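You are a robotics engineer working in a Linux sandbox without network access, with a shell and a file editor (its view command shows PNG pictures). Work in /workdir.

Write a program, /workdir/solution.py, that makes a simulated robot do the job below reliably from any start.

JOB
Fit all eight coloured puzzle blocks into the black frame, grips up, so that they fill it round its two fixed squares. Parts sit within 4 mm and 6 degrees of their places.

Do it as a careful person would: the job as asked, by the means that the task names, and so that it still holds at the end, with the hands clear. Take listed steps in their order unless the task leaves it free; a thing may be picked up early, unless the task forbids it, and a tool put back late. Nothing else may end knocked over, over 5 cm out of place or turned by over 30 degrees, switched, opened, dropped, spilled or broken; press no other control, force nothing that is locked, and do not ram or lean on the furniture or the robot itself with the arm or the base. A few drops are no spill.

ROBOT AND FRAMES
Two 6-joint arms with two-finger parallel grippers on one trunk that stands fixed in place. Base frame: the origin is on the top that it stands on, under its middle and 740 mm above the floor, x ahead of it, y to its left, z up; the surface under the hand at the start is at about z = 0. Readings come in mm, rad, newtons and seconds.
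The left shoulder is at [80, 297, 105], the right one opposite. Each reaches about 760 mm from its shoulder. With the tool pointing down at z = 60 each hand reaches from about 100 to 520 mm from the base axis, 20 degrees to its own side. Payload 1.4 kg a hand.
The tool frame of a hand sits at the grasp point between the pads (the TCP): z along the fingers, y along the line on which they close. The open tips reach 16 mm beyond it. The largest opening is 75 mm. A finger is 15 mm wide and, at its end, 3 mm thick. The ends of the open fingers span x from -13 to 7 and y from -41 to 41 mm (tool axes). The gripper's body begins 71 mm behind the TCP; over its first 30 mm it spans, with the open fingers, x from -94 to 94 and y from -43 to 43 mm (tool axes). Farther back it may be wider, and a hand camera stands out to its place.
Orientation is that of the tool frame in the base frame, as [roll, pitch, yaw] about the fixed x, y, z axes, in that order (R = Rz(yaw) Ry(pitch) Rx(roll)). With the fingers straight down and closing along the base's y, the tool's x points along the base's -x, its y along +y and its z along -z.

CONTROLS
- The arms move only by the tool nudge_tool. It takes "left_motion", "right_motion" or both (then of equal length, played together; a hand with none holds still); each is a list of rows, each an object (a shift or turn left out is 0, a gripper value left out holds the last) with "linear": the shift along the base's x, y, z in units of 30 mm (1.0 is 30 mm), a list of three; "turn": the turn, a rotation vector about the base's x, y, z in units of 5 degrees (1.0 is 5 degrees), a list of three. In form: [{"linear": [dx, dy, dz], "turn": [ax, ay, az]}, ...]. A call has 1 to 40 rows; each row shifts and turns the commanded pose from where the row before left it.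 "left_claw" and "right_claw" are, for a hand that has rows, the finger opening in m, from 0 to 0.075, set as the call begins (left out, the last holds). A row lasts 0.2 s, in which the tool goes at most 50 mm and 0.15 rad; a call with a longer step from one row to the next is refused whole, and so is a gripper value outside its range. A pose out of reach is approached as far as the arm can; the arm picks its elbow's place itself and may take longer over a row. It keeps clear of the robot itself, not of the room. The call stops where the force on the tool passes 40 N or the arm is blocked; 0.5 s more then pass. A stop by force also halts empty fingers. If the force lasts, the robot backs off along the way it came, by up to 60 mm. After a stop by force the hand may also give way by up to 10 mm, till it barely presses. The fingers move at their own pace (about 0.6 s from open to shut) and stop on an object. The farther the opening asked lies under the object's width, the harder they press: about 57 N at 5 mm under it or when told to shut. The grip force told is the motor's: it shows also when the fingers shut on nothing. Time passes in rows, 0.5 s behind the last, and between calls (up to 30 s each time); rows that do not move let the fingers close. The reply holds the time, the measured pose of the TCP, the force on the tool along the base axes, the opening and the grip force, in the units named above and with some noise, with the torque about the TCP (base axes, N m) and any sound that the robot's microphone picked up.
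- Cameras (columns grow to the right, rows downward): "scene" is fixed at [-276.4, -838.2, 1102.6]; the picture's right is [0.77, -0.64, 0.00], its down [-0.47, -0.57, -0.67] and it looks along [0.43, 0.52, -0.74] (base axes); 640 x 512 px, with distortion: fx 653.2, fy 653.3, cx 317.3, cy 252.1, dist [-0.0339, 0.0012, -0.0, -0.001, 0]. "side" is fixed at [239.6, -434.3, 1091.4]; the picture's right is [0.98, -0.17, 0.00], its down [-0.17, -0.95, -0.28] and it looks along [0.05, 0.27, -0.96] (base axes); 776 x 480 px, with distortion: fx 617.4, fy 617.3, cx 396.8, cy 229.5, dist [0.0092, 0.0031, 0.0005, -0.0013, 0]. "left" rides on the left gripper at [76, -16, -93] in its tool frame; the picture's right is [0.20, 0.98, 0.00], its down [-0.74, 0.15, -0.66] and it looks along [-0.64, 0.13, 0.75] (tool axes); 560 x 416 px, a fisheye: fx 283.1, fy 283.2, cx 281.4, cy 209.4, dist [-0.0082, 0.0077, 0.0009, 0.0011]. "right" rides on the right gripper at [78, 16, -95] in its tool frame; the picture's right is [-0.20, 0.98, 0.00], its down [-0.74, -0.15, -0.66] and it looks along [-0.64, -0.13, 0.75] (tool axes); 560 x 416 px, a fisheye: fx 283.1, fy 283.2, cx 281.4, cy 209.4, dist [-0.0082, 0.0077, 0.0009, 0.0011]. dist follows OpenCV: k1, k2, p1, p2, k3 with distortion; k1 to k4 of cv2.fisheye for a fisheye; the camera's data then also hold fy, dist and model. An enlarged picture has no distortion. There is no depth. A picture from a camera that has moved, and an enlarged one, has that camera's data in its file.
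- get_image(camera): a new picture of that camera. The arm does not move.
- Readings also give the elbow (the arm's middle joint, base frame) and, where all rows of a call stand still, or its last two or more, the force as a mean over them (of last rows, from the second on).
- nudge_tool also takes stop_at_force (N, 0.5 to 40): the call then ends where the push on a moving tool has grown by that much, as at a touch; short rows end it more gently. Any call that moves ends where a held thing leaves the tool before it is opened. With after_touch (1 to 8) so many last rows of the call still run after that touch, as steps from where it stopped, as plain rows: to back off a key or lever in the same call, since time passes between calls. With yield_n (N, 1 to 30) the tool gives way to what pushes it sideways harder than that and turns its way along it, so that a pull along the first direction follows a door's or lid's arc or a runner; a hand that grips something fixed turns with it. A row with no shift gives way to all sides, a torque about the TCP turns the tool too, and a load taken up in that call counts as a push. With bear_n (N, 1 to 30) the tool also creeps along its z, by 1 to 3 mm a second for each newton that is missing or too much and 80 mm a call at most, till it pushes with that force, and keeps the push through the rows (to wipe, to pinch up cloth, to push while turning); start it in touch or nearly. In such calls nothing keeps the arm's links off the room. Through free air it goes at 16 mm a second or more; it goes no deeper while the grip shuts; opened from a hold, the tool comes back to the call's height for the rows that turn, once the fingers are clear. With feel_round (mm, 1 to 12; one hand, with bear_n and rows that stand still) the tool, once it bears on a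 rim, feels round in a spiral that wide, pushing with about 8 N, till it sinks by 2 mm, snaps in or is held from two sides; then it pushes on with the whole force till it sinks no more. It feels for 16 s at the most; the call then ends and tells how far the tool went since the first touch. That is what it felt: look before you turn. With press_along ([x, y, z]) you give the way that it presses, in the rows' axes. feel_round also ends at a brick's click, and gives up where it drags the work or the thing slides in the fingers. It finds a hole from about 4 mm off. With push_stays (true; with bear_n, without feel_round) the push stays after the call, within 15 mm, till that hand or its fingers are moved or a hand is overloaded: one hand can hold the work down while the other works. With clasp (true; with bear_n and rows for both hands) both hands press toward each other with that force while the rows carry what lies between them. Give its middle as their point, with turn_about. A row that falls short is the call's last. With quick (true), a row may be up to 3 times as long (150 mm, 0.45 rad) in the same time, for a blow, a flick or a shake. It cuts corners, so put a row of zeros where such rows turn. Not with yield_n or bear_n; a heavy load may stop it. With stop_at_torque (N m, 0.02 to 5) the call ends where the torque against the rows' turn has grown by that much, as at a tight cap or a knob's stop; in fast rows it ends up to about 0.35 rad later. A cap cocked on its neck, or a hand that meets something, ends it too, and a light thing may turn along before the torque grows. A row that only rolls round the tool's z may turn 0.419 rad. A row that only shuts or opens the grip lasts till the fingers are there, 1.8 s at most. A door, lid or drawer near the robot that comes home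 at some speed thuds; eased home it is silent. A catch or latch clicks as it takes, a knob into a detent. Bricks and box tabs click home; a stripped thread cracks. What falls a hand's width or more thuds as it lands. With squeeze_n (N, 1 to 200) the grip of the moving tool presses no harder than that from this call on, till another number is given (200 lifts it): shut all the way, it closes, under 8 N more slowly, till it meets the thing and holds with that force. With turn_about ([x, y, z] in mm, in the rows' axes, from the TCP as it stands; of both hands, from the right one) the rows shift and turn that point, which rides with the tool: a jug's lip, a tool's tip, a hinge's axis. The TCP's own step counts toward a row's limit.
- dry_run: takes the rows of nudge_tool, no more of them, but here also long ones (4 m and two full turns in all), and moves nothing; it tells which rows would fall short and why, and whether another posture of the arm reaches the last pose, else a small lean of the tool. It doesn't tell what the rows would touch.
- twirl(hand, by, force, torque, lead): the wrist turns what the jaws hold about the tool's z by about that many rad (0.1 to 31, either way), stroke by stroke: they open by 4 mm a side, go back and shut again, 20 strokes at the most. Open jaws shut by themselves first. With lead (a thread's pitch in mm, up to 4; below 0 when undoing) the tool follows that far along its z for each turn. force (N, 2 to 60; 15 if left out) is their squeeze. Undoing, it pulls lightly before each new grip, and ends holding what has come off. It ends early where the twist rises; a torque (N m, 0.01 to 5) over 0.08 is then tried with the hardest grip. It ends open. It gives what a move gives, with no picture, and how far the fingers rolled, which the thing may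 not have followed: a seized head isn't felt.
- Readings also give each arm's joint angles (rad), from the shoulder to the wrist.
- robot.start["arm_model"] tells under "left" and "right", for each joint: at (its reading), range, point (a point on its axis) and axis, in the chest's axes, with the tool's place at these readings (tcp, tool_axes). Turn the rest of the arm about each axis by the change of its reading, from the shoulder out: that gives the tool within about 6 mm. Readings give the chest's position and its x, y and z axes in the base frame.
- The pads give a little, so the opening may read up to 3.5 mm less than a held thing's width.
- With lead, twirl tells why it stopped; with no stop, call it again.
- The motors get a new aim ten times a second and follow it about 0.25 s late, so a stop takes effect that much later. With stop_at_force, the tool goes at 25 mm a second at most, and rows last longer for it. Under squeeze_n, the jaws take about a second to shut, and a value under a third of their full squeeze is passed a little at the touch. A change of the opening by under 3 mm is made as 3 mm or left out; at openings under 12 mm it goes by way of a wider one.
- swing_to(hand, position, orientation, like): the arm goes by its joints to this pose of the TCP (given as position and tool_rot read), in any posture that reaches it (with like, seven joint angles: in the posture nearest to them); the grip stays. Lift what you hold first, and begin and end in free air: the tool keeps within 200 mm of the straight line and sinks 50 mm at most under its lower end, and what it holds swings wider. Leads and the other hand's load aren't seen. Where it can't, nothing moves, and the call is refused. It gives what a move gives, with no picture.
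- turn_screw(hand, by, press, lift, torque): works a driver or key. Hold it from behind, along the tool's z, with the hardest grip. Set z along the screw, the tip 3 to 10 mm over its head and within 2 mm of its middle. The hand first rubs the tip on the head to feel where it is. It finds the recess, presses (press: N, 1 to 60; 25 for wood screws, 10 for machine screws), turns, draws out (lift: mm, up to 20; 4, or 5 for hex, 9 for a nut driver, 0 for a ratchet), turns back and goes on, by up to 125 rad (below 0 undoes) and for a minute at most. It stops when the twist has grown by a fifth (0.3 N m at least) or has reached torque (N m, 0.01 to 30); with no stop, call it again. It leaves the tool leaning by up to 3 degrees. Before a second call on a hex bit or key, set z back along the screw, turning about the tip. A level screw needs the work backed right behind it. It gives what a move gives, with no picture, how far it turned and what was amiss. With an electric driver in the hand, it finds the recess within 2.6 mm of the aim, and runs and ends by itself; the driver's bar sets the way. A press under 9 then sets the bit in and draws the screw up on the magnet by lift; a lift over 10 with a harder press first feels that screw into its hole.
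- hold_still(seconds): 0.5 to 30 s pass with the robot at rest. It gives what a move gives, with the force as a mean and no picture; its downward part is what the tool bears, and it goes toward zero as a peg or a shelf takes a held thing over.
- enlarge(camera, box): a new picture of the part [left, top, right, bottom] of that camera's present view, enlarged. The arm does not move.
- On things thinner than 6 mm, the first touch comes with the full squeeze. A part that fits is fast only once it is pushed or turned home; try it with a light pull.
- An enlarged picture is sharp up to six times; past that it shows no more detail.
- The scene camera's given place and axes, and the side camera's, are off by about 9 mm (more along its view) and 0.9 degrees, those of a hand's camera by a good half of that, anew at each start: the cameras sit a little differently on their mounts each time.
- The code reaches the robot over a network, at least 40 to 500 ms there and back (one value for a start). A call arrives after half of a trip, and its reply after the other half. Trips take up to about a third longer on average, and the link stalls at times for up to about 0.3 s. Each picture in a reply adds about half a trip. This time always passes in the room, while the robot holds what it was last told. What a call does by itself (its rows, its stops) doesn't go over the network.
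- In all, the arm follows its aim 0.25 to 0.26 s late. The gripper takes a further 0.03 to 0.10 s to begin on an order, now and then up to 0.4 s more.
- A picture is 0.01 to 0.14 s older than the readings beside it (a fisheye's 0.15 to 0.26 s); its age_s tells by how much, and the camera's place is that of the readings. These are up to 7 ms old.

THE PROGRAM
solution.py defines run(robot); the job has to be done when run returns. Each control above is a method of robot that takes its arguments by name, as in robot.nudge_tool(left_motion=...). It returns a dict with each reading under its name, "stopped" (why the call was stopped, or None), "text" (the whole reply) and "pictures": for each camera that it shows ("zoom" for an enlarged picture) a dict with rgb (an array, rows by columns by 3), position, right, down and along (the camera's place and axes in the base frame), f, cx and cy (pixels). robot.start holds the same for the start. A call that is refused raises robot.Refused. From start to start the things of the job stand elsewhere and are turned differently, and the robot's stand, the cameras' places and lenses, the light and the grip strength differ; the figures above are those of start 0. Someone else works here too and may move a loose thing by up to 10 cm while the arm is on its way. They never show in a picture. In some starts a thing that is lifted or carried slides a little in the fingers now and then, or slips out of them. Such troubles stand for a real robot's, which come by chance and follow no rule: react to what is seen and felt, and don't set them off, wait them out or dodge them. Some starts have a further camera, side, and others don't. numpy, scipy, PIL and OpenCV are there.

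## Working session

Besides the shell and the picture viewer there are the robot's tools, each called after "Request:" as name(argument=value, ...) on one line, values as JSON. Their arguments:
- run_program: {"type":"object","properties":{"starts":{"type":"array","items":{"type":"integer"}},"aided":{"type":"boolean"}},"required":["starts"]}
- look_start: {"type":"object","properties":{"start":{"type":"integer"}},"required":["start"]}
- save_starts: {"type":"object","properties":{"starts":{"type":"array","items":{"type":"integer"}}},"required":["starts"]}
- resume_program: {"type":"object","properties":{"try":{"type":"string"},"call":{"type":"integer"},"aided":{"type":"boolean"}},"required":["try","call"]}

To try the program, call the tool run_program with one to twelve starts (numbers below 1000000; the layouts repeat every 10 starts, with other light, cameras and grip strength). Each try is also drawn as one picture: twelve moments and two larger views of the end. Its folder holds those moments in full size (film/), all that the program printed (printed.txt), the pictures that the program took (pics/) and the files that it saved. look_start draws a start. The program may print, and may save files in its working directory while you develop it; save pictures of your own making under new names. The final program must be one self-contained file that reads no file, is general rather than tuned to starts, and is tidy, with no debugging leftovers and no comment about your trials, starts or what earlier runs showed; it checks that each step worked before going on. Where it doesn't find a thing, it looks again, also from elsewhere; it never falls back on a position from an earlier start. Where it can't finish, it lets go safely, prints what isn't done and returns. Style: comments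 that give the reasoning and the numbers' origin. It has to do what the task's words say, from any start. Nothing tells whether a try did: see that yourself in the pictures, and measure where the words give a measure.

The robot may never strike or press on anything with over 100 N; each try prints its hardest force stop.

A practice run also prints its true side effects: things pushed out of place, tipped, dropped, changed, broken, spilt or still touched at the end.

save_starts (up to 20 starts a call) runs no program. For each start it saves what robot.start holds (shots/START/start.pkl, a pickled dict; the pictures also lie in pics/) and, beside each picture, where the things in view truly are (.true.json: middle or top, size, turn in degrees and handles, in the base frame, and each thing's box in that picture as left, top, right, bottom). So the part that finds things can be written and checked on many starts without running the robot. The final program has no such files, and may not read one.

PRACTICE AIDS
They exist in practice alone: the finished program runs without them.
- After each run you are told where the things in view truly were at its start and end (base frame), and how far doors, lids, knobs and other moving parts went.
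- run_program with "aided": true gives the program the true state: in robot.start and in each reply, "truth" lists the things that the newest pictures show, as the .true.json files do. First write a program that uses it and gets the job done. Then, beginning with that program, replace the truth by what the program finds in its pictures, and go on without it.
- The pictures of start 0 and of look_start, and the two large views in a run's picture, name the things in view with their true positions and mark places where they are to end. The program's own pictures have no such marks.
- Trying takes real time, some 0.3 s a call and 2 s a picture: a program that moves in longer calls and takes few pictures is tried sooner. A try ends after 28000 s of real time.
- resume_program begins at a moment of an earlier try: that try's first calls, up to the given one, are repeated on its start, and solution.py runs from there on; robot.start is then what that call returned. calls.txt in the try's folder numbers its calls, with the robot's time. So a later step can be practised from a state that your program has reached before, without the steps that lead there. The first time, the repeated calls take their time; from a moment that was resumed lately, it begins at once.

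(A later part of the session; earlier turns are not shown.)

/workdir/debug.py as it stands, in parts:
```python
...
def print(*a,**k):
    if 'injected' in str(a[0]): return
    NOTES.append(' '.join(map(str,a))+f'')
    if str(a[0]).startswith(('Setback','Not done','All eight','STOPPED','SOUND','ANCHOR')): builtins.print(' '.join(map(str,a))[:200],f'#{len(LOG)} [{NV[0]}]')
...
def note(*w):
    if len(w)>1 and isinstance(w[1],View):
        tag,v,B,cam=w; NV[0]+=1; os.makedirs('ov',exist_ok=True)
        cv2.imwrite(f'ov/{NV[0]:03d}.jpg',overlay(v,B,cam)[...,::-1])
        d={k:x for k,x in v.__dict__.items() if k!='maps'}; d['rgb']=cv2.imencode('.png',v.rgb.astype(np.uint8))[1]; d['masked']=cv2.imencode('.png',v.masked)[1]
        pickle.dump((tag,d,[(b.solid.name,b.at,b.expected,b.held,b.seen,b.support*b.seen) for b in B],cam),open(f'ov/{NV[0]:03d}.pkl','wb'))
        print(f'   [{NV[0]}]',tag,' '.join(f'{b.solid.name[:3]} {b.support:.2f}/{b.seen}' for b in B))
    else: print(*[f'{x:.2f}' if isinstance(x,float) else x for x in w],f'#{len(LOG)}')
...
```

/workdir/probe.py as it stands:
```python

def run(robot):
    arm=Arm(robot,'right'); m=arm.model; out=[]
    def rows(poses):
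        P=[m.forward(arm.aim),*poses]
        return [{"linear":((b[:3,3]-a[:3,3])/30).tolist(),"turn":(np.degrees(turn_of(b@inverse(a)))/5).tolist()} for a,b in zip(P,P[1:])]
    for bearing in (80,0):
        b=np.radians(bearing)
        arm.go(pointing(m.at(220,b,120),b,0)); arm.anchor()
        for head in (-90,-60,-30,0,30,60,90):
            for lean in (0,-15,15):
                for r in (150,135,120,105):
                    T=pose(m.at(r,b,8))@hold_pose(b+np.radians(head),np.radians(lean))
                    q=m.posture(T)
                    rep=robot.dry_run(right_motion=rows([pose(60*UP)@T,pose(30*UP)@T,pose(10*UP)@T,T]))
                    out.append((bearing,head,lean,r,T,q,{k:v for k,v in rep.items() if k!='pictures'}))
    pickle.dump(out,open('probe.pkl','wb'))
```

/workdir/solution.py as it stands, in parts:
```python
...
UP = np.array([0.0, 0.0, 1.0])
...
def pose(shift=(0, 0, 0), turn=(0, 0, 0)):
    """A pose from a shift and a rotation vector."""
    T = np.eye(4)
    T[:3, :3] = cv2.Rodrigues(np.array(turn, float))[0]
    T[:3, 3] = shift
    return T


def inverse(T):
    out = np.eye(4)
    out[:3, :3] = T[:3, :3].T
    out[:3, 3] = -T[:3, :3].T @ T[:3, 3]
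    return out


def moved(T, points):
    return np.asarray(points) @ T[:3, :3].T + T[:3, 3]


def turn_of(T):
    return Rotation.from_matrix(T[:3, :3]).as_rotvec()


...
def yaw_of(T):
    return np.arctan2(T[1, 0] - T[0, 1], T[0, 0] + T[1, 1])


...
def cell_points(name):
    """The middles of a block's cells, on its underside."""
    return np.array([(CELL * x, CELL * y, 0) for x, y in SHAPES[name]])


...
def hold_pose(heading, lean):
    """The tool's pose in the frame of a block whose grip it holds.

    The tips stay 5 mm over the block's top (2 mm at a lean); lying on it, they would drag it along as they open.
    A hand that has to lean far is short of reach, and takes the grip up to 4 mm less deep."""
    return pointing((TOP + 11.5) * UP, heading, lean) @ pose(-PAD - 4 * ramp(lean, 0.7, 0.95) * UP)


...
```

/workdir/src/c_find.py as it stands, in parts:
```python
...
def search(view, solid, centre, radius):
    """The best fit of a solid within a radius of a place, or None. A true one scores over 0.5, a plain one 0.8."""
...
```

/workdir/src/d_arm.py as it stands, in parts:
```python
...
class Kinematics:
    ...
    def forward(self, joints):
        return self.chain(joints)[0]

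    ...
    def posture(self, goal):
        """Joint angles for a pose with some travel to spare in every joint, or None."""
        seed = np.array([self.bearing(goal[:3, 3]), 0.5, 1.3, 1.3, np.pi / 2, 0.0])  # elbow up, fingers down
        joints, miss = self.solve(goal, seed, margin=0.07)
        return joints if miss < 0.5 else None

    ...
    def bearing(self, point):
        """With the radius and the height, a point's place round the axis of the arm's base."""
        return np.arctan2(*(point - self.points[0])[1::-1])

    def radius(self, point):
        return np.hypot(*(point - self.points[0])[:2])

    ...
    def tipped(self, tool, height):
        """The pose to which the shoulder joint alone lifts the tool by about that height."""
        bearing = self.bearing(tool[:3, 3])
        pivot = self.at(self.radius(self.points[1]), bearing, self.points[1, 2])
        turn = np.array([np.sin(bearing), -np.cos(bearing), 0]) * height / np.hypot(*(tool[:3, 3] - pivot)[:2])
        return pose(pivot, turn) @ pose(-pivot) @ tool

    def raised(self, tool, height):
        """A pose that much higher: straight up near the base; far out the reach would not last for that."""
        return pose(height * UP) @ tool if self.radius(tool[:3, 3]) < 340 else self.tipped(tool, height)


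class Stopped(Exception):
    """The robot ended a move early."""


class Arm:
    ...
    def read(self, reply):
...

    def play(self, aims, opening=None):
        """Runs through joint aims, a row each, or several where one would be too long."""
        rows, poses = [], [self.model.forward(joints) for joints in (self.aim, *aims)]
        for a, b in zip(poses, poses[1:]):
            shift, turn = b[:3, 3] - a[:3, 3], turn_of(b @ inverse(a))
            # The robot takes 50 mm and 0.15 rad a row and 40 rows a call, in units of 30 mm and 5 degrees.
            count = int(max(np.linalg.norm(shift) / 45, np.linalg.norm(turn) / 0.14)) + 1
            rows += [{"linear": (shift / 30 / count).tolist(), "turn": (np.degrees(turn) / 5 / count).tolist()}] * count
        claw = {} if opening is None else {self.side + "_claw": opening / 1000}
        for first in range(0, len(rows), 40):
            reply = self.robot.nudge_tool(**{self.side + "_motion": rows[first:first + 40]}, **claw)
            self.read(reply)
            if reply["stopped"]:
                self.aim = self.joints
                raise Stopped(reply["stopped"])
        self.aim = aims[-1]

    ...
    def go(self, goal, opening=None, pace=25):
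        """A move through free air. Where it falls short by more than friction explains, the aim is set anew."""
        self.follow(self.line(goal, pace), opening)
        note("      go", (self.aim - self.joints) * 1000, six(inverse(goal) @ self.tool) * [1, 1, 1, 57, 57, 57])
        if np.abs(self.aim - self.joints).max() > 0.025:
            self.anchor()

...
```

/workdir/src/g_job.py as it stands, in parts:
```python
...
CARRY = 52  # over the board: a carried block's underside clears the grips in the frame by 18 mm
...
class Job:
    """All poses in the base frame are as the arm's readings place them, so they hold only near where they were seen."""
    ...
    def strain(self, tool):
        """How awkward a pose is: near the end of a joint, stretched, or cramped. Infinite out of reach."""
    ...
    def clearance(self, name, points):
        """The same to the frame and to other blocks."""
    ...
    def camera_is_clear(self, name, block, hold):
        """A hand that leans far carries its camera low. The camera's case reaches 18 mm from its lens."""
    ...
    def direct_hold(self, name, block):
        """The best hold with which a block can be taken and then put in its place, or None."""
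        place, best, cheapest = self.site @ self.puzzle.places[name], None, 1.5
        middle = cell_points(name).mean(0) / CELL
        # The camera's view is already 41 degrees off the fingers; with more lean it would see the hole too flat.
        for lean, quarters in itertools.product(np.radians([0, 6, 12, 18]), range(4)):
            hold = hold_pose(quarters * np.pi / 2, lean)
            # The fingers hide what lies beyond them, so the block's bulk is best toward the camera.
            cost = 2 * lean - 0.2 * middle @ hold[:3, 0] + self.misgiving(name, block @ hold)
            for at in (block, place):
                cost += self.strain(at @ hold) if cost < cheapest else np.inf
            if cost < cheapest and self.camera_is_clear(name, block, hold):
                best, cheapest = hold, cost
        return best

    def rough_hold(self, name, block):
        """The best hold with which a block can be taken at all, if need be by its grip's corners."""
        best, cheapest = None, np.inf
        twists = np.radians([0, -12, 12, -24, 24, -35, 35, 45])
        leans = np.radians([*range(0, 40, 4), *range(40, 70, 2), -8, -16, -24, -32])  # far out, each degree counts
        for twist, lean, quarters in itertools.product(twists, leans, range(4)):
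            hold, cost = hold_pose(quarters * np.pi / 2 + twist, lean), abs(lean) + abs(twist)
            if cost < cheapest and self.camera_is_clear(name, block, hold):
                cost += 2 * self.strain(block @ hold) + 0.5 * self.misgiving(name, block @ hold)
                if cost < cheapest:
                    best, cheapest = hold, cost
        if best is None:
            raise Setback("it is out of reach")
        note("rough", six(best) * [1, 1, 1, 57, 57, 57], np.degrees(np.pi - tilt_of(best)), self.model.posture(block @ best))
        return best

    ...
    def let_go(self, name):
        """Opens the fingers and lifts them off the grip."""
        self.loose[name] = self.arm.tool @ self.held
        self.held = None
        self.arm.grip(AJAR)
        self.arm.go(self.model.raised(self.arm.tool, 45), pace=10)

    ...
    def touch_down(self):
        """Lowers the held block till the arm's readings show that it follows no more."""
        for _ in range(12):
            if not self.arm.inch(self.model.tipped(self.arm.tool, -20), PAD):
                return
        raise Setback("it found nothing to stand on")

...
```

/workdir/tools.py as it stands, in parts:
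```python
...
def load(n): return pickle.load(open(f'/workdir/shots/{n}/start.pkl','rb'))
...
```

```bash
cd /workdir; python3 - <<'E'
import pickle,numpy as np,collections,re
o=pickle.load(open('runs/026_start5/probe.pkl','rb'))
print(o[0][-1]); 
C=collections.Counter(re.sub(r'[-\d.]+','#',x[-1]['text']) for x in o)
for k,v in C.most_common(8): print(v,repr(k[:500]))
for x in o[:16]: print(x[:4],None if x[5] is None else x[5].round(2),x[-1]['text'][:300].replace('\n',' | '))
E
```

```text
{'stopped': None, 'text': "right hand would fall short: row 2, 3, 4 (row 2: the arm would meet the robot's body; short by 5.0 mm and 0.0 rad; no clear posture reaches the last pose from here)", 'right hand would fall short': "row 2, 3, 4 (row 2: the arm would meet the robot's body; short by 5.0 mm and 0.0 rad; no clear posture reaches the last pose from here)", 'truth': [{'name': 'puzzle block', 'centre': [193.0, -18.0, 22.0], 'size': [39.0, 79.0, 28.0], 'yaw': 66.0, 'tilt': 0, 'foot_top_z': [8.0, 36.0]}, {'name': 'puzzle block', 'centre': [484.0, -158.0, 22.0], 'size': [59.0, 59.0, 28.0], 'yaw': -9.0, 'tilt': 0, 'foot_top_z': [8.0, 36.0]}, {'name': 'puzzle block', 'centre': [537.0, -400.0, 22.0], 'size': [59.0, 39.0, 28.0], 'yaw': -137.0, 'tilt': 0, 'foot_top_z': [8.0, 36.0]}, {'name': 'puzzle block', 'centre': [72.0, -140.0, 21.0], 'size': [39.0, 59.0, 28.0], 'yaw': -94.0, 'tilt': 12, 'foot_top_z': [0.0, 42.0]}, {'name': 'puzzle block', 'centre': [563.0, -236.0, 22.0], 'size': [59.0, 59.0, 28.0], 'yaw': -65.0, 'tilt': 0, 'foot_top_z': [8.0, 36.0]}, {'name': 'puzzle block', 'centre': [557.0, -488.0, 22.0], 'size': [79.0, 39.0, 28.0], 'yaw': -1.0, 'tilt': 0, 'foot_top_z': [8.0, 36.0]}, {'name': 'puzzle block', 'centre': [208.0, -247.0, 22.0], 'size': [59.0, 59.0, 28.0], 'yaw': -69.0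, 'tilt': 0, 'foot_top_z': [8.0, 36.0]}, {'name': 'puzzle block', 'centre': [626.0, -320.0, 22.0], 'size': [79.0, 39.0, 28.0], 'yaw': 109.0, 'tilt': 0, 'foot_top_z': [8.0, 36.0]}, {'name': 'orange t-shirt', 'centre': [307.0, 210.0, 35.0], 'corners': [[223.0, 265.0, 9.0], [202.0, 167.0, 19.0], [399.0, 138.0, 9.0], [426.0, 233.0, 10.0]], 'top_z': 122.0, 'own_corners': [[247.0, 164.0, 2.0], [295.0, 227.0, 2.0], [392.0, 148.0, 1.0], [209.0, 229.0, 1.0]], 'lies_open': 0.17, 'neck': [412.0, 229.0, 2.0]}, {'name': 'puzzle frame', 'centre': [378.0, -237.0, 16.0], 'size': [161.0, 141.0, 16.0], 'yaw': -45.0, 'tilt': 0, 'foot_top_z': [8.0, 24.0]}, {'name': 'puzzle board', 'centre': [378.0, -237.0, 7.0], 'size': [670.0, 280.0, 13.0], 'yaw': -45.0, 'tilt': 0, 'foot_top_z': [0.0, 13.0]}]}
53 'every row is in reach'
45 "right hand would fall short: row #, #, # (row #: the arm would meet the robot's body; short by # mm and # rad; no clear posture reaches the last pose from here)"
20 "right hand would fall short: row #, #, # (row #: the arm would meet the robot's body; short by # mm and # rad; no clear posture reaches the last pose from here; it does with the tool turned by [#, #, #] rad about the base axes)"
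16 "right hand would fall short: row #, #, #, # (row #: the arm would meet the robot's body; short by # mm and # rad; no clear posture reaches the last pose from here; it does with the tool turned by [#, #, #] rad about the base axes)"
14 "right hand would fall short: row #, #, #, # (row #: the arm would meet the robot's body; short by # mm and # rad; no clear posture reaches the last pose from here)"
13 "right hand would fall short: row #, # (row #: the arm would meet the robot's body; short by # mm and # rad; no clear posture reaches the last pose from here; it does with the tool turned by [#, #, #] rad about the base axes)"
5 "right hand would fall short: row # (row #: the arm would meet the robot's body; short by # mm and # rad; no clear posture reaches the last pose from here; it does with the tool turned by [#, #, #] rad about the base axes)"
2 "right hand would fall short: row #, #, # (row #: the arm would meet the robot's body; short by # mm and # rad; another posture of the arm reaches the last pose)"
(80, -90, 0, 150) [ 1.12 -0.42  2.49  1.07  1.57  1.29] right hand would fall short: row 2, 3, 4 (row 2: the arm would meet the robot's body; short by 5.0 mm and 0.0 rad; no clear posture reaches the last pose from here)
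(80, -90, 0, 135) [ 1.09 -0.49  2.53  1.1   1.57  1.26] right hand would fall short: row 2, 3, 4 (row 2: the arm would meet the robot's body; short by 5.0 mm and 0.0 rad; no clear posture reaches the last pose from here)
(80, -90, 0, 120) [ 1.05 -0.56  2.56  1.14  1.57  1.23] right hand would fall short: row 2, 3, 4 (row 2: the arm would meet the robot's body; short by 15.0 mm and 0.0 rad; no clear posture reaches the last pose from here)
(80, -90, 0, 105) [ 1.01 -0.63  2.59  1.18  1.57  1.18] right hand would fall short: row 1, 2, 3, 4 (row 1: the arm would meet the robot's body; short by 9.0 mm and 0.105 rad; no clear posture reaches the last pose from here)
(80, -90, -15, 150) [ 0.87 -0.27  2.47  1.07  1.34  1.03] right hand would fall short: row 2, 3, 4 (row 2: the arm would meet the robot's body; short by 6.0 mm and 0.0 rad; no clear posture reaches the last pose from here)
(80, -90, -15, 135) [ 0.82 -0.32  2.51  1.1   1.35  0.98] right hand would fall short: row 2, 3, 4 (row 2: the arm would meet the robot's body; short by 6.0 mm and 0.0 rad; no clear posture reaches the last pose from here)
(80, -90, -15, 120) [ 0.77 -0.37  2.54  1.13  1.36  0.93] right hand would fall short: row 2, 3, 4 (row 2: the arm would meet the robot's body; short by 7.0 mm and 0.0 rad; no clear posture reaches the last pose from here)
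(80, -90, -15, 105) [ 0.7  -0.43  2.57  1.16  1.37  0.86] right hand would fall short: row 1, 2, 3, 4 (row 1: the arm would meet the robot's body; short by 6.0 mm and 0.07 rad; no clear posture reaches the last pose from here)
(80, -90, 15, 150) [ 1.42 -0.45  2.49  1.11  1.83  1.6 ] right hand would fall short: row 2, 3, 4 (row 2: the arm would meet the robot's body; short by 7.0 mm and 0.0 rad; no clear posture reaches the last pose from here)
(80, -90, 15, 135) [ 1.43 -0.52  2.53  1.15  1.83  1.6 ] right hand would fall short: row 2, 3, 4 (row 2: the arm would meet the robot's body; short by 7.0 mm and 0.0 rad; no clear posture reaches the last pose from here)
(80, -90, 15, 120) [ 1.43 -0.6   2.56  1.19  1.83  1.61] right hand would fall short: row 2, 3, 4 (row 2: the arm would meet the robot's body; short by 17.0 mm and 0.0 rad; no clear posture reaches the last pose from here)
(80, -90, 15, 105) [ 1.43 -0.68  2.59  1.24  1.83  1.61] right hand would fall short: row 1, 2, 3, 4 (row 1: the arm would meet the robot's body; short by 11.0 mm and 0.14 rad; no clear posture reaches the last pose from here)
(80, -60, 0, 150) [ 1.18 -0.33  2.44  1.03  1.57  0.83] every row is in reach
(80, -60, 0, 135) [ 1.16 -0.4   2.48  1.06  1.57  0.81] right hand would fall short: row 2, 3, 4 (row 2: the arm would meet the robot's body; short by 5.0 mm and 0.0 rad; no clear posture reaches the last pose from here)
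(80, -60, 0, 120) [ 1.14 -0.47  2.52  1.09  1.57  0.79] right hand would fall short: row 2, 3, 4 (row 2: the arm would meet the robot's body; short by 5.0 mm and 0.0 rad; no clear posture reaches the last pose from here)
(80, -60, 0, 105) [ 1.11 -0.54  2.55  1.13  1.57  0.76] right hand would fall short: row 1, 2, 3, 4 (row 1: the arm would meet the robot's body; short by 4.0 mm and 0.035 rad; no clear posture reaches the last pose from here)
```

```bash
cd /workdir; python3 - <<'E'
import pickle,numpy as np,collections,re
o=pickle.load(open('runs/026_start5/probe.pkl','rb'))
for i in range(0,len(o),4):
    s=''
    for x in o[i:i+4]:
        t=x[-1]['text']; m=re.search(r'row ([\d, ]+) \(.*short by ([\d.]+)',t)
        s+=' | %-26s %-10s'%('-' if x[5] is None else ' '.join('%5.2f'%v for v in x[5][1:5]),'OK' if not m else m.group(1).replace(', ','')+':'+m.group(2))
    print('%3d %3d %3d'%o[i][:3],s)
E
```

```text
 80 -90   0  | -0.42  2.49  1.07  1.57    234:5.0    | -0.49  2.53  1.10  1.57    234:5.0    | -0.56  2.56  1.14  1.57    234:15.0   | -0.63  2.59  1.18  1.57    1234:9.0  
 80 -90 -15  | -0.27  2.47  1.07  1.34    234:6.0    | -0.32  2.51  1.10  1.35    234:6.0    | -0.37  2.54  1.13  1.36    234:7.0    | -0.43  2.57  1.16  1.37    1234:6.0  
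 80 -90  15  | -0.45  2.49  1.11  1.83    234:7.0    | -0.52  2.53  1.15  1.83    234:7.0    | -0.60  2.56  1.19  1.83    234:17.0   | -0.68  2.59  1.24  1.83    1234:11.0 
 80 -60   0  | -0.33  2.44  1.03  1.57    OK         | -0.40  2.48  1.06  1.57    234:5.0    | -0.47  2.52  1.09  1.57    234:5.0    | -0.54  2.55  1.13  1.57    1234:4.0  
 80 -60 -15  | -0.10  2.34  1.10  1.41    OK         | -0.15  2.39  1.12  1.41    234:5.0    | -0.21  2.44  1.13  1.42    234:8.0    | -0.27  2.48  1.15  1.43    234:11.0  
 80 -60  15  | -0.51  2.52  1.00  1.80    34:4.0     | -0.58  2.55  1.04  1.80    234:8.0    | -0.66  2.58  1.09  1.80    234:19.0   | -0.74  2.61  1.15  1.80    1234:6.0  
 80 -30   0  | -0.27  2.40  1.01  1.57    OK         | -0.34  2.45  1.03  1.57    OK         | -0.41  2.49  1.06  1.57    OK         | -0.48  2.52  1.09  1.57    234:6.0   
 80 -30 -15  | -0.00  2.25  1.14  1.49    OK         | -0.06  2.31  1.14  1.49    OK         | -0.12  2.36  1.15  1.49    OK         | -0.18  2.41  1.16  1.50    234:4.0   
 80 -30  15  | -0.55  2.55  0.92  1.70    OK         | -0.63  2.58  0.96  1.70    OK         | -0.71  2.61  1.02  1.70    34:6.0     | -0.79  2.63  1.08  1.71    234:8.0   
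 80   0   0  | -0.25  2.39  1.01  1.57    34:7.0     | -0.32  2.43  1.03  1.57    34:23.0    | -0.39  2.48  1.05  1.57    234:16.0   | -0.46  2.51  1.09  1.57    234:30.0  
 80   0 -15  |  0.03  2.22  1.15  1.57    OK         | -0.03  2.28  1.15  1.57    OK         | -0.08  2.33  1.15  1.57    4:6.0      | -0.14  2.39  1.16  1.57    234:5.0   
 80   0  15  | -0.57  2.56  0.89  1.57    234:30.0   | -0.64  2.59  0.94  1.57    1234:7.0   | -0.72  2.61  0.99  1.57    1234:16.0  | -0.81  2.64  1.05  1.57    1234:25.0 
 80  30   0  | -0.27  2.40  1.01  1.57    4:7.0      | -0.34  2.45  1.03  1.57    234:5.0    | -0.41  2.49  1.06  1.57    234:11.0   | -0.48  2.52  1.09  1.57    234:19.0  
 80  30 -15  | -0.00  2.25  1.14  1.66    OK         | -0.06  2.31  1.14  1.65    234:4.0    | -0.12  2.36  1.15  1.65    234:6.0    | -0.17  2.41  1.16  1.64    234:8.0   
 80  30  15  | -0.55  2.55  0.92  1.44    234:10.0   | -0.63  2.58  0.96  1.44    234:23.0   | -0.71  2.61  1.02  1.44    1234:4.0   | -0.79  2.63  1.08  1.44    1234:18.0 
 80  60   0  | -0.33  2.44  1.03  1.57    234:5.0    | -0.40  2.48  1.06  1.57    234:5.0    | -0.47  2.52  1.09  1.57    234:5.0    | -0.54  2.55  1.13  1.57    1234:4.0  
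 80  60 -15  | -0.10  2.34  1.10  1.73    234:10.0   | -0.15  2.39  1.12  1.73    234:8.0    | -0.21  2.44  1.13  1.72    234:8.0    | -0.27  2.48  1.15  1.71    234:11.0  
 80  60  15  | -0.51  2.52  1.00  1.34    234:6.0    | -0.58  2.55  1.04  1.34    234:8.0    | -0.66  2.58  1.09  1.34    234:21.0   | -0.74  2.61  1.15  1.34    1234:7.0  
 80  90   0  | -0.42  2.49  1.07  1.57    234:5.0    | -0.49  2.53  1.10  1.57    234:5.0    | -0.56  2.56  1.14  1.57    234:10.0   | -0.63  2.59  1.18  1.57    1234:7.0  
 80  90 -15  | -0.27  2.47  1.07  1.80    234:6.0    | -0.32  2.51  1.10  1.79    234:6.0    | -0.37  2.54  1.13  1.78    234:6.0    | -0.43  2.57  1.16  1.77    1234:5.0  
 80  90  15  | -0.45  2.49  1.11  1.31    234:6.0    | -0.52  2.53  1.15  1.31    234:7.0    | -0.60  2.56  1.19  1.31    234:16.0   | -0.68  2.59  1.24  1.31    1234:10.0 
  0 -90   0  | -0.42  2.49  1.07  1.57    OK         | -0.49  2.53  1.10  1.57    OK         | -0.56  2.56  1.14  1.57    234:14.0   | -0.63  2.59  1.18  1.57    1234:8.0  
  0 -90 -15  | -0.27  2.47  1.07  1.34    OK         | -0.32  2.51  1.10  1.35    OK         | -0.37  2.54  1.13  1.36    234:6.0    | -0.43  2.57  1.16  1.37    1234:6.0  
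  0 -90  15  | -0.45  2.49  1.11  1.83    OK         | -0.52  2.53  1.15  1.83    OK         | -0.60  2.56  1.19  1.83    234:16.0   | -0.68  2.59  1.24  1.83    1234:10.0 
  0 -60   0  | -0.33  2.44  1.03  1.57    OK         | -0.40  2.48  1.06  1.57    OK         | -0.47  2.52  1.09  1.57    34:5.0     | -0.54  2.55  1.13  1.57    1234:4.0  
  0 -60 -15  | -0.10  2.34  1.10  1.41    OK         | -0.15  2.39  1.12  1.41    OK         | -0.21  2.44  1.13  1.42    OK         | -0.27  2.48  1.15  1.43    234:11.0  
  0 -60  15  | -0.51  2.52  1.00  1.80    OK         | -0.58  2.55  1.04  1.80    OK         | -0.66  2.58  1.09  1.80    234:19.0   | -0.74  2.61  1.15  1.80    1234:6.0  
  0 -30   0  | -0.27  2.40  1.01  1.57    OK         | -0.34  2.45  1.03  1.57    OK         | -0.41  2.49  1.06  1.57    OK         | -0.48  2.52  1.09  1.57    OK        
  0 -30 -15  | -0.00  2.25  1.14  1.49    OK         | -0.06  2.31  1.14  1.49    OK         | -0.12  2.36  1.15  1.49    OK         | -0.18  2.41  1.16  1.50    OK        
  0 -30  15  | -0.55  2.55  0.92  1.70    OK         | -0.63  2.58  0.96  1.70    OK         | -0.71  2.61  1.02  1.70    OK         | -0.79  2.63  1.08  1.71    34:5.0    
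  0   0   0  | -0.25  2.39  1.01  1.57    34:6.0     | -0.32  2.43  1.03  1.57    34:23.0    | -0.39  2.48  1.05  1.57    234:15.0   | -0.46  2.51  1.09  1.57    234:30.0  
  0   0 -15  |  0.03  2.22  1.15  1.57    OK         | -0.03  2.28  1.15  1.57    OK         | -0.08  2.33  1.15  1.57    4:6.0      | -0.14  2.39  1.16  1.57    34:18.0   
  0   0  15  | -0.57  2.56  0.89  1.57    234:29.0   | -0.64  2.59  0.94  1.57    1234:7.0   | -0.72  2.61  0.99  1.57    1234:17.0  | -0.81  2.64  1.05  1.57    1234:26.0 
  0  30   0  | -0.27  2.40  1.01  1.57    4:6.0      | -0.34  2.45  1.03  1.57    34:16.0    | -0.41  2.49  1.06  1.57    234:11.0   | -0.48  2.52  1.09  1.57    234:19.0  
  0  30 -15  | -0.00  2.25  1.14  1.66    OK         | -0.06  2.31  1.14  1.65    OK         | -0.12  2.36  1.15  1.65    4:10.0     | -0.17  2.41  1.16  1.64    34:17.0   
  0  30  15  | -0.55  2.55  0.92  1.44    234:9.0    | -0.63  2.58  0.96  1.44    234:23.0   | -0.71  2.61  1.02  1.44    1234:5.0   | -0.79  2.63  1.08  1.44    1234:17.0 
  0  60   0  | -0.33  2.44  1.03  1.57    OK         | -0.40  2.48  1.06  1.57    OK         | -0.47  2.52  1.09  1.57    34:10.0    | -0.54  2.55  1.13  1.57    1234:4.0  
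  0  60 -15  | -0.10  2.34  1.10  1.73    OK         | -0.15  2.39  1.12  1.73    OK         | -0.21  2.44  1.13  1.72    OK         | -0.27  2.48  1.15  1.71    234:6.0   
  0  60  15  | -0.51  2.52  1.00  1.34    OK         | -0.58  2.55  1.04  1.34    34:4.0     | -0.66  2.58  1.09  1.34    234:21.0   | -0.74  2.61  1.15  1.34    1234:8.0  
  0  90   0  | -0.42  2.49  1.07  1.57    OK         | -0.49  2.53  1.10  1.57    OK         | -0.56  2.56  1.14  1.57    234:9.0    | -0.63  2.59  1.18  1.57    1234:6.0  
  0  90 -15  | -0.27  2.47  1.07  1.80    OK         | -0.32  2.51  1.10  1.79    OK         | -0.37  2.54  1.13  1.78    234:5.0    | -0.43  2.57  1.16  1.77    1234:5.0  
  0  90  15  | -0.45  2.49  1.11  1.31    OK         | -0.52  2.53  1.15  1.31    OK         | -0.60  2.56  1.19  1.31    234:16.0   | -0.68  2.59  1.24  1.31    1234:10.0 
```

```bash
cd /workdir; sed -i 's/for bearing in (80,0):/for bearing in (95,80,60,35,-40):/; s/for lean in (0,-15,15):/for lean in (0,):/; s/for r in (150,135,120,105):/for r in (140,170,200,230,260,300):/' probe.py; cat src/[a-y]_*.py debug.py probe.py > solution.py
```

```text
(no output)
```

Request:
run_program(starts=[5], aided=true)

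```text
start 5: the program ran to its end; ended at 61 s after 221 calls; force stops 0; side effects: none; picture: runs/027_start5/film.png
truly, at the start (base frame, mm): puzzle block middle [193.0, -18.0, 22.0], turned 66.0 degrees; puzzle block middle [484.0, -158.0, 22.0], turned -9.0 degrees; puzzle block middle [537.0, -400.0, 22.0], turned -137.0 degrees; puzzle block middle [72.0, -140.0, 21.0], turned -94.0 degrees; puzzle block middle [563.0, -236.0, 22.0], turned -65.0 degrees; puzzle block middle [557.0, -488.0, 22.0], turned -1.0 degrees; puzzle block middle [208.0, -247.0, 22.0], turned -69.0 degrees; puzzle block middle [626.0, -320.0, 22.0], turned 109.0 degrees; orange t-shirt middle [307.0, 210.0, 35.0], its own corners (two of the hem, then the upper outer ends) [[247.0, 164.0, 2.0], [295.0, 227.0, 2.0], [392.0, 148.0, 1.0], [209.0, 229.0, 1.0]], the middle of its top edge [412.0, 229.0, 2.0], 17% lying open; puzzle frame middle [378.0, -237.0, 16.0], turned -45.0 degrees; puzzle board middle [378.0, -237.0, 7.0], turned -45.0 degrees
truly, at the end (base frame, mm): puzzle block middle [193.0, -18.0, 22.0], turned 66.0 degrees; puzzle block middle [484.0, -158.0, 22.0], turned -9.0 degrees; puzzle block middle [537.0, -400.0, 22.0], turned -137.0 degrees; puzzle block middle [72.0, -140.0, 21.0], turned -94.0 degrees; puzzle block middle [563.0, -236.0, 22.0], turned -65.0 degrees; puzzle block middle [557.0, -488.0, 22.0], turned -1.0 degrees; puzzle block middle [208.0, -247.0, 22.0], turned -69.0 degrees; puzzle block middle [626.0, -320.0, 22.0], turned 109.0 degrees; orange t-shirt middle [307.0, 210.0, 35.0], its own corners (two of the hem, then the upper outer ends) [[247.0, 164.0, 2.0], [295.0, 227.0, 2.0], [392.0, 148.0, 1.0],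 [209.0, 229.0, 1.0]], the middle of its top edge [412.0, 229.0, 2.0], 17% lying open; puzzle frame middle [378.0, -237.0, 16.0], turned -45.0 degrees; puzzle board middle [378.0, -237.0, 7.0], turned -45.0 degrees
```

```bash
cd /workdir; python3 - <<'E'
import pickle,numpy as np,collections,re
o=pickle.load(open('runs/027_start5/probe.pkl','rb'))
print('r 140,170,200,230,260,300')
for i in range(0,len(o),6):
    s=''
    for x in o[i:i+6]:
        t=x[-1]['text']; m=re.search(r'row ([\d, ]+) \(.*short by ([\d.]+)',t)
        s+=' | %-10s'%('OK' if not m else m.group(1).replace(', ','')+':'+m.group(2))
    print('%3d %3d %3d'%o[i][:3],s)
E
```

```text
r 140,170,200,230,260,300
 95 -90   0  | 234:5.0    | OK         | OK         | 34:16.0    | 1234:20.0  | 1234:54.0 
 95 -60   0  | 234:5.0    | OK         | OK         | 234:7.0    | 1234:20.0  | 1234:50.0 
 95 -30   0  | OK         | OK         | 34:12.0    | 234:23.0   | 1234:19.0  | 1234:50.0 
 95   0   0  | 34:18.0    | 1234:50.0  | 1234:31.0  | 1234:26.0  | 1234:42.0  | 1234:73.0 
 95  30   0  | 1234:81.0  | 1234:55.0  | 1234:33.0  | 1234:28.0  | 1234:45.0  | 1234:79.0 
 95  60   0  | 1234:82.0  | 1234:56.0  | 1234:33.0  | 1234:28.0  | 1234:46.0  | 1234:81.0 
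 95  90   0  | 1234:82.0  | 1234:56.0  | 1234:33.0  | 1234:29.0  | 1234:47.0  | 1234:82.0 
 80 -90   0  | 234:5.0    | OK         | OK         | OK         | OK         | OK        
 80 -60   0  | 234:5.0    | OK         | OK         | OK         | OK         | OK        
 80 -30   0  | OK         | OK         | OK         | OK         | OK         | OK        
 80   0   0  | 34:17.0    | OK         | OK         | OK         | OK         | OK        
 80  30   0  | 34:12.0    | OK         | OK         | 34:15.0    | 34:5.0     | OK        
 80  60   0  | 234:5.0    | OK         | OK         | OK         | 34:4.0     | 234:21.0  
 80  90   0  | 234:5.0    | OK         | OK         | 4:12.0     | 4:11.0     | OK        
 60 -90   0  | 34:4.0     | OK         | OK         | OK         | OK         | OK        
 60 -60   0  | OK         | OK         | OK         | OK         | OK         | OK        
 60 -30   0  | OK         | OK         | OK         | OK         | OK         | OK        
 60   0   0  | 34:18.0    | OK         | OK         | OK         | OK         | OK        
 60  30   0  | 34:12.0    | OK         | OK         | OK         | OK         | OK        
 60  60   0  | 34:16.0    | OK         | OK         | OK         | OK         | OK        
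 60  90   0  | 34:15.0    | OK         | OK         | OK         | OK         | OK        
 35 -90   0  | OK         | OK         | OK         | OK         | OK         | OK        
 35 -60   0  | OK         | OK         | OK         | OK         | OK         | OK        
 35 -30   0  | OK         | OK         | OK         | OK         | OK         | OK        
 35   0   0  | 34:17.0    | OK         | OK         | OK         | OK         | OK        
 35  30   0  | 34:12.0    | OK         | OK         | OK         | OK         | OK        
 35  60   0  | OK         | OK         | OK         | OK         | OK         | OK        
 35  90   0  | OK         | OK         | OK         | OK         | OK         | OK        
-40 -90   0  | OK         | OK         | OK         | OK         | OK         | OK        
-40 -60   0  | OK         | OK         | OK         | OK         | OK         | OK        
-40 -30   0  | OK         | OK         | OK         | OK         | OK         | OK        
-40   0   0  | 34:17.0    | OK         | OK         | OK         | OK         | OK        
-40  30   0  | 34:11.0    | OK         | OK         | OK         | OK         | OK        
-40  60   0  | OK         | OK         | OK         | OK         | OK         | OK        
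-40  90   0  | OK         | OK         | OK         | OK         | OK         | OK        
```

```bash
cd /workdir; python3 - <<'E'
def edit(path, pairs):
    s=open(path).read()
    for a,b in pairs:
        assert s.count(a)==1,(path,a,s.count(a))
        s=s.replace(a,b)
    open(path,'w').write(s)
edit('src/d_arm.py',[
('''class Stopped(Exception):''','''def row(shift, turn):
    """A row as the robot takes it, in units of 30 mm and 5 degrees."""
    return {"linear": (shift / 30).tolist(), "turn": (np.degrees(turn) / 5).tolist()}


class Stopped(Exception):'''),
('''            # The robot takes 50 mm and 0.15 rad a row and 40 rows a call, in units of 30 mm and 5 degrees.
''','''            # The robot takes 50 mm and 0.15 rad a row, and 40 rows a call.
'''),
('''            rows += [{"linear": (shift / 30 / count).tolist(), "turn": (np.degrees(turn) / 5 / count).tolist()}] * count
''','''            rows += [row(shift / count, turn / count)] * count
'''),
('''    def play(self, aims, opening=None):
''','''    def would_reach(self, goal):
        """Asks the robot whether it would go to a pose; it keeps clear of its own base and trunk."""
        now = self.model.forward(self.aim)
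        rows = [row(goal[:3, 3] - now[:3, 3], turn_of(goal @ inverse(now)))]
        text = self.robot.dry_run(**{self.side + "_motion": rows})["text"]
        note("      dry", self.model.radius(goal[:3, 3]), np.degrees(self.model.bearing(goal[:3, 3])), self.model.posture(goal), text)
        return "no clear posture reaches the last pose" not in text

    def play(self, aims, opening=None):
'''),
])
edit('src/g_job.py',[
('''            if cost < cheapest and self.camera_is_clear(name, block, hold):
                best, cheapest = hold, cost
''','''            if cost < cheapest and self.camera_is_clear(name, block, hold) and self.arm.would_reach(block @ hold):
                best, cheapest = hold, cost
'''),
('''                if cost < cheapest:
                    best, cheapest = hold, cost
''','''                if cost < cheapest and self.arm.would_reach(block @ hold):
                    best, cheapest = hold, cost
'''),
])
E
cat > near.py <<'E'

# practice only: each block is first set down close to the base or the trunk
_fit_in=Job.fit_in; MOVED={}; RNG=[]
def fit_in(self,name):
    if not RNG: RNG.append(np.random.default_rng(int(self.robot.start['pictures']['scene']['rgb'].sum())))
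    if name in MOVED: return _fit_in(self,name)
    MOVED[name]=1; m=self.model; rng=RNG[0]
    for _ in range(300):
        r,b=(rng.uniform(112,150),rng.uniform(-30,85)) if rng.random()<.75 else (rng.uniform(150,260),rng.uniform(75,88))
        b=np.radians(b); h=b+np.radians(rng.uniform(-90,90))
        at=pose(m.at(r,b,4))@hold_pose(h,0)@self.held; at=pose(at[:3,3],yaw_of(at)*UP)
        goal=at@inverse(self.held); c=moved(at,cell_points(name))
        if (np.abs(c[:,0]-60)<60).any() and (np.abs(c[:,1]+300)<125).any(): continue
        if np.hypot(*(c[:,:2]-[20,0]).T).min()<85: continue
        if self.clearance(name,c)<35 or self.strain(goal)>.3: continue
        if all(self.arm.would_reach(g) for g in (goal,m.raised(goal,CARRY))): break
    else: return _fit_in(self,name)
    print('NEAR',name,round(r),round(np.degrees(b)),round(np.degrees(h-b)))
    self.arm.go(m.raised(goal,CARRY)); self.arm.go(m.raised(goal,CARRY)); self.arm.go(m.tipped(goal,15),pace=8)
    self.touch_down(); self.let_go(name); self.tries[name]=0
Job.fit_in=fit_in
E
cat src/[a-y]_*.py debug.py near.py > solution.py; python3 -c "import solution"
```

```text
(no output)
```

Request:
run_program(starts=[105,41,43,44], aided=true)

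```text
start 105: the program ran to its end; ended at 1990 s after 1191 calls; force stops 0; side effects: none; picture: runs/028_start105/film.png
truly, at the start (base frame, mm): puzzle block middle [193.0, -18.0, 22.0], turned 66.0 degrees; puzzle block middle [484.0, -158.0, 22.0], turned -9.0 degrees; puzzle block middle [537.0, -400.0, 22.0], turned -137.0 degrees; puzzle block middle [72.0, -140.0, 21.0], turned -94.0 degrees; puzzle block middle [563.0, -236.0, 22.0], turned -65.0 degrees; puzzle block middle [557.0, -488.0, 22.0], turned -1.0 degrees; puzzle block middle [208.0, -247.0, 22.0], turned -69.0 degrees; puzzle block middle [626.0, -320.0, 22.0], turned 109.0 degrees; orange t-shirt middle [307.0, 210.0, 35.0], its own corners (two of the hem, then the upper outer ends) [[247.0, 164.0, 2.0], [295.0, 227.0, 2.0], [392.0, 148.0, 1.0], [209.0, 229.0, 1.0]], the middle of its top edge [412.0, 229.0, 2.0], 17% lying open; puzzle frame middle [378.0, -237.0, 16.0], turned -45.0 degrees; puzzle board middle [378.0, -237.0, 7.0], turned -45.0 degrees
truly, at the end (base frame, mm): puzzle block middle [359.0, -188.0, 27.0], turned -45.0 degrees; puzzle block middle [387.0, -202.0, 27.0], turned -46.0 degrees; puzzle block middle [421.0, -223.0, 27.0], turned -45.0 degrees; puzzle block middle [434.0, -252.0, 27.0], turned -45.0 degrees; puzzle block middle [345.0, -216.0, 27.0], turned -45.0 degrees; puzzle block middle [372.0, -259.0, 27.0], turned -45.0 degrees; puzzle block middle [386.0, -287.0, 27.0], turned -45.0 degrees; puzzle block middle [344.0, -259.0, 27.0], turned -46.0 degrees; puzzle frame middle [379.0, -237.0, 16.0], turned -45.0 degrees; puzzle board middle [378.0, -237.0, 7.0], turned -45.0 degrees; orange t-shirt middle [307.0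, 210.0, 35.0], its own corners (two of the hem, then the upper outer ends) [[247.0, 164.0, 2.0], [295.0, 227.0, 2.0], [392.0, 148.0, 1.0], [209.0, 229.0, 1.0]], the middle of its top edge [412.0, 229.0, 2.0], 17% lying open
Setback with the orange block: it is no longer where it was #103 [5]
Setback with the orange block: the fingers do not get to its grip #123 [11]
Setback with the orange block: the hand does not get over its grip #155 [21]
STOPPED 159 stopped in row 4 (right hand): the arm was blocked (arm near the robot's body); the commanded pose is now the measured one #159 [21]
Setback with the orange block: stopped in row 4 (right hand): the arm was blocked (arm near the robot's body); the commanded pose is now the measured one #159 [21]
STOPPED 1031 stopped in row 33 (right hand): the arm was blocked (forearm on the robot's body); the commanded pose is now the measured one #1031 [161]
Setback with the orange block: stopped in row 33 (right hand): the arm was blocked (forearm on the robot's body); the commanded pose is now the measured one #1031 [161]
Setback with the orange block: the hand does not get over its grip #1066 [171]
All eight blocks are in the frame. #1191 [197]

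start 41: the program ran to its end; ended at 2875 s after 1938 calls; force stops 0; side effects: none; picture: runs/028_start41/film.png
truly, at the start (base frame, mm): puzzle block middle [285.0, 23.0, 22.0], turned -8.0 degrees; puzzle block middle [500.0, -103.0, 22.0], turned -103.0 degrees; puzzle block middle [389.0, -353.0, 22.0], turned 138.0 degrees; puzzle block middle [193.0, -50.0, 22.0], turned 106.0 degrees; puzzle block middle [600.0, -222.0, 22.0], turned 113.0 degrees; puzzle block middle [515.0, -422.0, 22.0], turned 135.0 degrees; puzzle block middle [222.0, -224.0, 20.0], turned 135.0 degrees; puzzle block middle [677.0, -408.0, 22.0], turned 52.0 degrees; orange t-shirt middle [342.0, 246.0, 35.0], its own corners (two of the hem, then the upper outer ends) [[283.0, 199.0, 2.0], [330.0, 263.0, 2.0], [427.0, 183.0, 1.0], [244.0, 264.0, 1.0]], the middle of its top edge [449.0, 266.0, 2.0], 18% lying open; puzzle frame middle [414.0, -202.0, 16.0], turned -45.0 degrees; puzzle board middle [414.0, -202.0, 7.0], turned -45.0 degrees
truly, at the end (base frame, mm): puzzle block middle [393.0, -151.0, 27.0], turned -45.0 degrees; puzzle block middle [422.0, -166.0, 27.0], turned 135.0 degrees; puzzle block middle [457.0, -187.0, 27.0], turned -45.0 degrees; puzzle block middle [471.0, -215.0, 27.0], turned -45.0 degrees; puzzle block middle [380.0, -179.0, 27.0], turned -45.0 degrees; puzzle block middle [181.0, -338.0, 14.0], turned -39.0 degrees; puzzle block middle [422.0, -251.0, 27.0], turned -45.0 degrees; puzzle block middle [380.0, -222.0, 27.0], turned -45.0 degrees; puzzle frame middle [414.0, -201.0, 16.0], turned -45.0 degrees; orange t-shirt middle [342.0, 246.0, 35.0], its own corners (two of the hem, then the upper outer ends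) [[283.0, 199.0, 2.0], [330.0, 263.0, 2.0], [427.0, 183.0, 1.0], [244.0, 264.0, 1.0]], the middle of its top edge [449.0, 266.0, 2.0], 18% lying open; puzzle board middle [414.0, -202.0, 7.0], turned -45.0 degrees
Setback with the purple block: the hand does not get over its grip #160 [15]
Setback with the purple block: it is no longer where it was #239 [20]
Setback with the white block: it is not to be seen #643 [98]
Setback with the white block: it is not to be seen #676 [106]
Setback with the white block: it is not to be seen #705 [112]
Setback with the yellow block: the hand does not get over its grip #1151 [148]
Setback with the white block: it is not to be seen #1785 [192]
Setback with the white block: it is not to be seen #1814 [198]
Setback with the white block: it is not to be seen #1843 [204]
Setback with the white block: it is not to be seen #1872 [210]
Setback with the white block: it is not to be seen #1901 [216]
Setback with the white block: it is not to be seen #1930 [222]
Not done: white not in the frame. #1938 [225]

start 43: the program ran to its end; ended at 2257 s after 1111 calls; force stops 0; side effects: none; picture: runs/028_start43/film.png
truly, at the start (base frame, mm): puzzle block middle [361.0, 164.0, 20.0], turned -172.0 degrees; puzzle block middle [401.0, -45.0, 22.0], turned 95.0 degrees; puzzle block middle [258.0, -390.0, 22.0], turned 167.0 degrees; puzzle block middle [290.0, 140.0, 22.0], turned 101.0 degrees; puzzle block middle [291.0, -51.0, 22.0], turned 171.0 degrees; puzzle block middle [291.0, -489.0, 22.0], turned -120.0 degrees; puzzle block middle [156.0, -177.0, 22.0], turned -22.0 degrees; puzzle block middle [405.0, -493.0, 22.0], turned 69.0 degrees; puzzle frame middle [300.0, -185.0, 16.0], turned -90.0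 degrees; puzzle board middle [300.0, -185.0, 7.0], turned -90.0 degrees; orange t-shirt middle [566.0, 181.0, 35.0], its own corners (two of the hem, then the upper outer ends) [[491.0, 191.0, 2.0], [569.0, 202.0, 2.0], [582.0, 77.0, 1.0], [510.0, 264.0, 1.0]], the middle of its top edge [653.0, 121.0, 2.0], 17% lying open; green t-shirt middle [567.0, -554.0, 38.0], its own corners (two of the hem, then the upper outer ends) [[589.0, -611.0, 2.0], [553.0, -556.0, 1.0], [585.0, -456.0, 1.0], [620.0, -536.0, 1.0]], the middle of its top edge [572.0, -526.0, 64.0], 16% lying open
truly, at the end (base frame, mm): puzzle block middle [321.0, -135.0, 27.0], turned -90.0 degrees; puzzle block middle [331.0, -164.0, 27.0], turned 90.0 degrees; puzzle block middle [341.0, -204.0, 27.0], turned -90.0 degrees; puzzle block middle [331.0, -235.0, 27.0], turned -90.0 degrees; puzzle block middle [291.0, -144.0, 27.0], turned -90.0 degrees; puzzle block middle [106.0, -106.0, 14.0], turned -28.0 degrees; puzzle block middle [271.0, -224.0, 27.0], turned -89.0 degrees; puzzle block middle [262.0, -174.0, 27.0], turned -90.0 degrees; puzzle frame middle [300.0, -185.0, 16.0], turned -90.0 degrees; puzzle board middle [300.0, -185.0, 7.0], turned -90.0 degrees; orange t-shirt middle [566.0, 181.0, 35.0], its own corners (two of the hem, then the upper outer ends) [[491.0, 191.0, 2.0], [569.0, 202.0, 2.0], [582.0, 77.0, 1.0], [510.0, 264.0, 1.0]], the middle of its top edge [653.0, 121.0, 2.0], 17% lying open
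Setback with the white block: it is not to be seen #247 [46]
Setback with the white block: it is not to be seen #283 [57]
Setback with the white block: it is not to be seen #326 [72]
Setback with the white block: it is not to be seen #955 [177]
Setback with the white block: it is not to be seen #983 [183]
Setback with the white block: it is not to be seen #1013 [189]
Setback with the white block: it is not to be seen #1038 [193]
Setback with the white block: it is not to be seen #1068 [199]
Setback with the white block: it is not to be seen #1102 [207]
Not done: white not in the frame. #1110 [210]

start 44: the program ran to its end; ended at 2202 s after 976 calls; force stops 0; side effects: none; picture: runs/028_start44/film.png
truly, at the start (base frame, mm): puzzle block middle [184.0, 59.0, 20.0], turned 53.0 degrees; puzzle block middle [382.0, 3.0, 22.0], turned -74.0 degrees; puzzle block middle [592.0, -463.0, 22.0], turned 173.0 degrees; puzzle block middle [242.0, -12.0, 22.0], turned -87.0 degrees; puzzle block middle [553.0, -118.0, 18.0], turned 24.0 degrees; puzzle block middle [422.0, -428.0, 19.0], turned -58.0 degrees; puzzle block middle [240.0, -172.0, 22.0], turned 163.0 degrees; puzzle block middle [712.0, -353.0, 22.0], turned 17.0 degrees; orange t-shirt middle [342.0, 246.0, 34.0], its own corners (two of the hem, then the upper outer ends) [[283.0, 199.0, 2.0], [330.0, 263.0, 2.0], [427.0, 183.0, 1.0], [244.0, 264.0, 1.0]], the middle of its top edge [449.0, 266.0, 2.0], 18% lying open; puzzle frame middle [414.0, -202.0, 16.0], turned -45.0 degrees; puzzle board middle [414.0, -202.0, 7.0], turned -45.0 degrees
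truly, at the end (base frame, mm): puzzle block middle [393.0, -151.0, 27.0], turned -45.0 degrees; puzzle block middle [421.0, -165.0, 27.0], turned -45.0 degrees; puzzle block middle [455.0, -187.0, 27.0], turned -46.0 degrees; puzzle block middle [470.0, -216.0, 27.0], turned -45.0 degrees; puzzle block middle [378.0, -180.0, 27.0], turned -45.0 degrees; puzzle block middle [166.0, -226.0, 14.0], turned 105.0 degrees; puzzle block middle [421.0, -251.0, 27.0], turned -45.0 degrees; puzzle block middle [378.0, -223.0, 27.0], turned -45.0 degrees; puzzle frame middle [414.0, -201.0, 16.0], turned -45.0 degrees; orange t-shirt middle [342.0, 246.0, 34.0], its own corners (two of the hem, then the upper outer ends) [[283.0, 199.0, 2.0], [330.0, 263.0, 2.0], [427.0, 183.0, 1.0], [244.0, 264.0, 1.0]], the middle of its top edge [449.0, 266.0, 2.0], 18% lying open; puzzle board middle [414.0, -202.0, 7.0], turned -45.0 degrees
STOPPED 185 stopped in row 28 (right hand): the held thing left the tool; the commanded pose is now the measured one #185 [39]
Setback with the red block: stopped in row 28 (right hand): the held thing left the tool; the commanded pose is now the measured one #185 [39]
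Setback with the white block: it is not to be seen #303 [59]
Setback with the white block: it is not to be seen #324 [61]
Setback with the white block: it is not to be seen #345 [63]
Setback with the teal block: the fingers do not get to its grip #695 [127]
Setback with the white block: it is not to be seen #853 [153]
Setback with the white block: it is not to be seen #879 [158]
Setback with the white block: it is not to be seen #905 [163]
Setback with the white block: it is not to be seen #926 [165]
Setback with the white block: it is not to be seen #947 [167]
Setback with the white block: it is not to be seen #968 [169]
Not done: white not in the frame. #976 [172]
```

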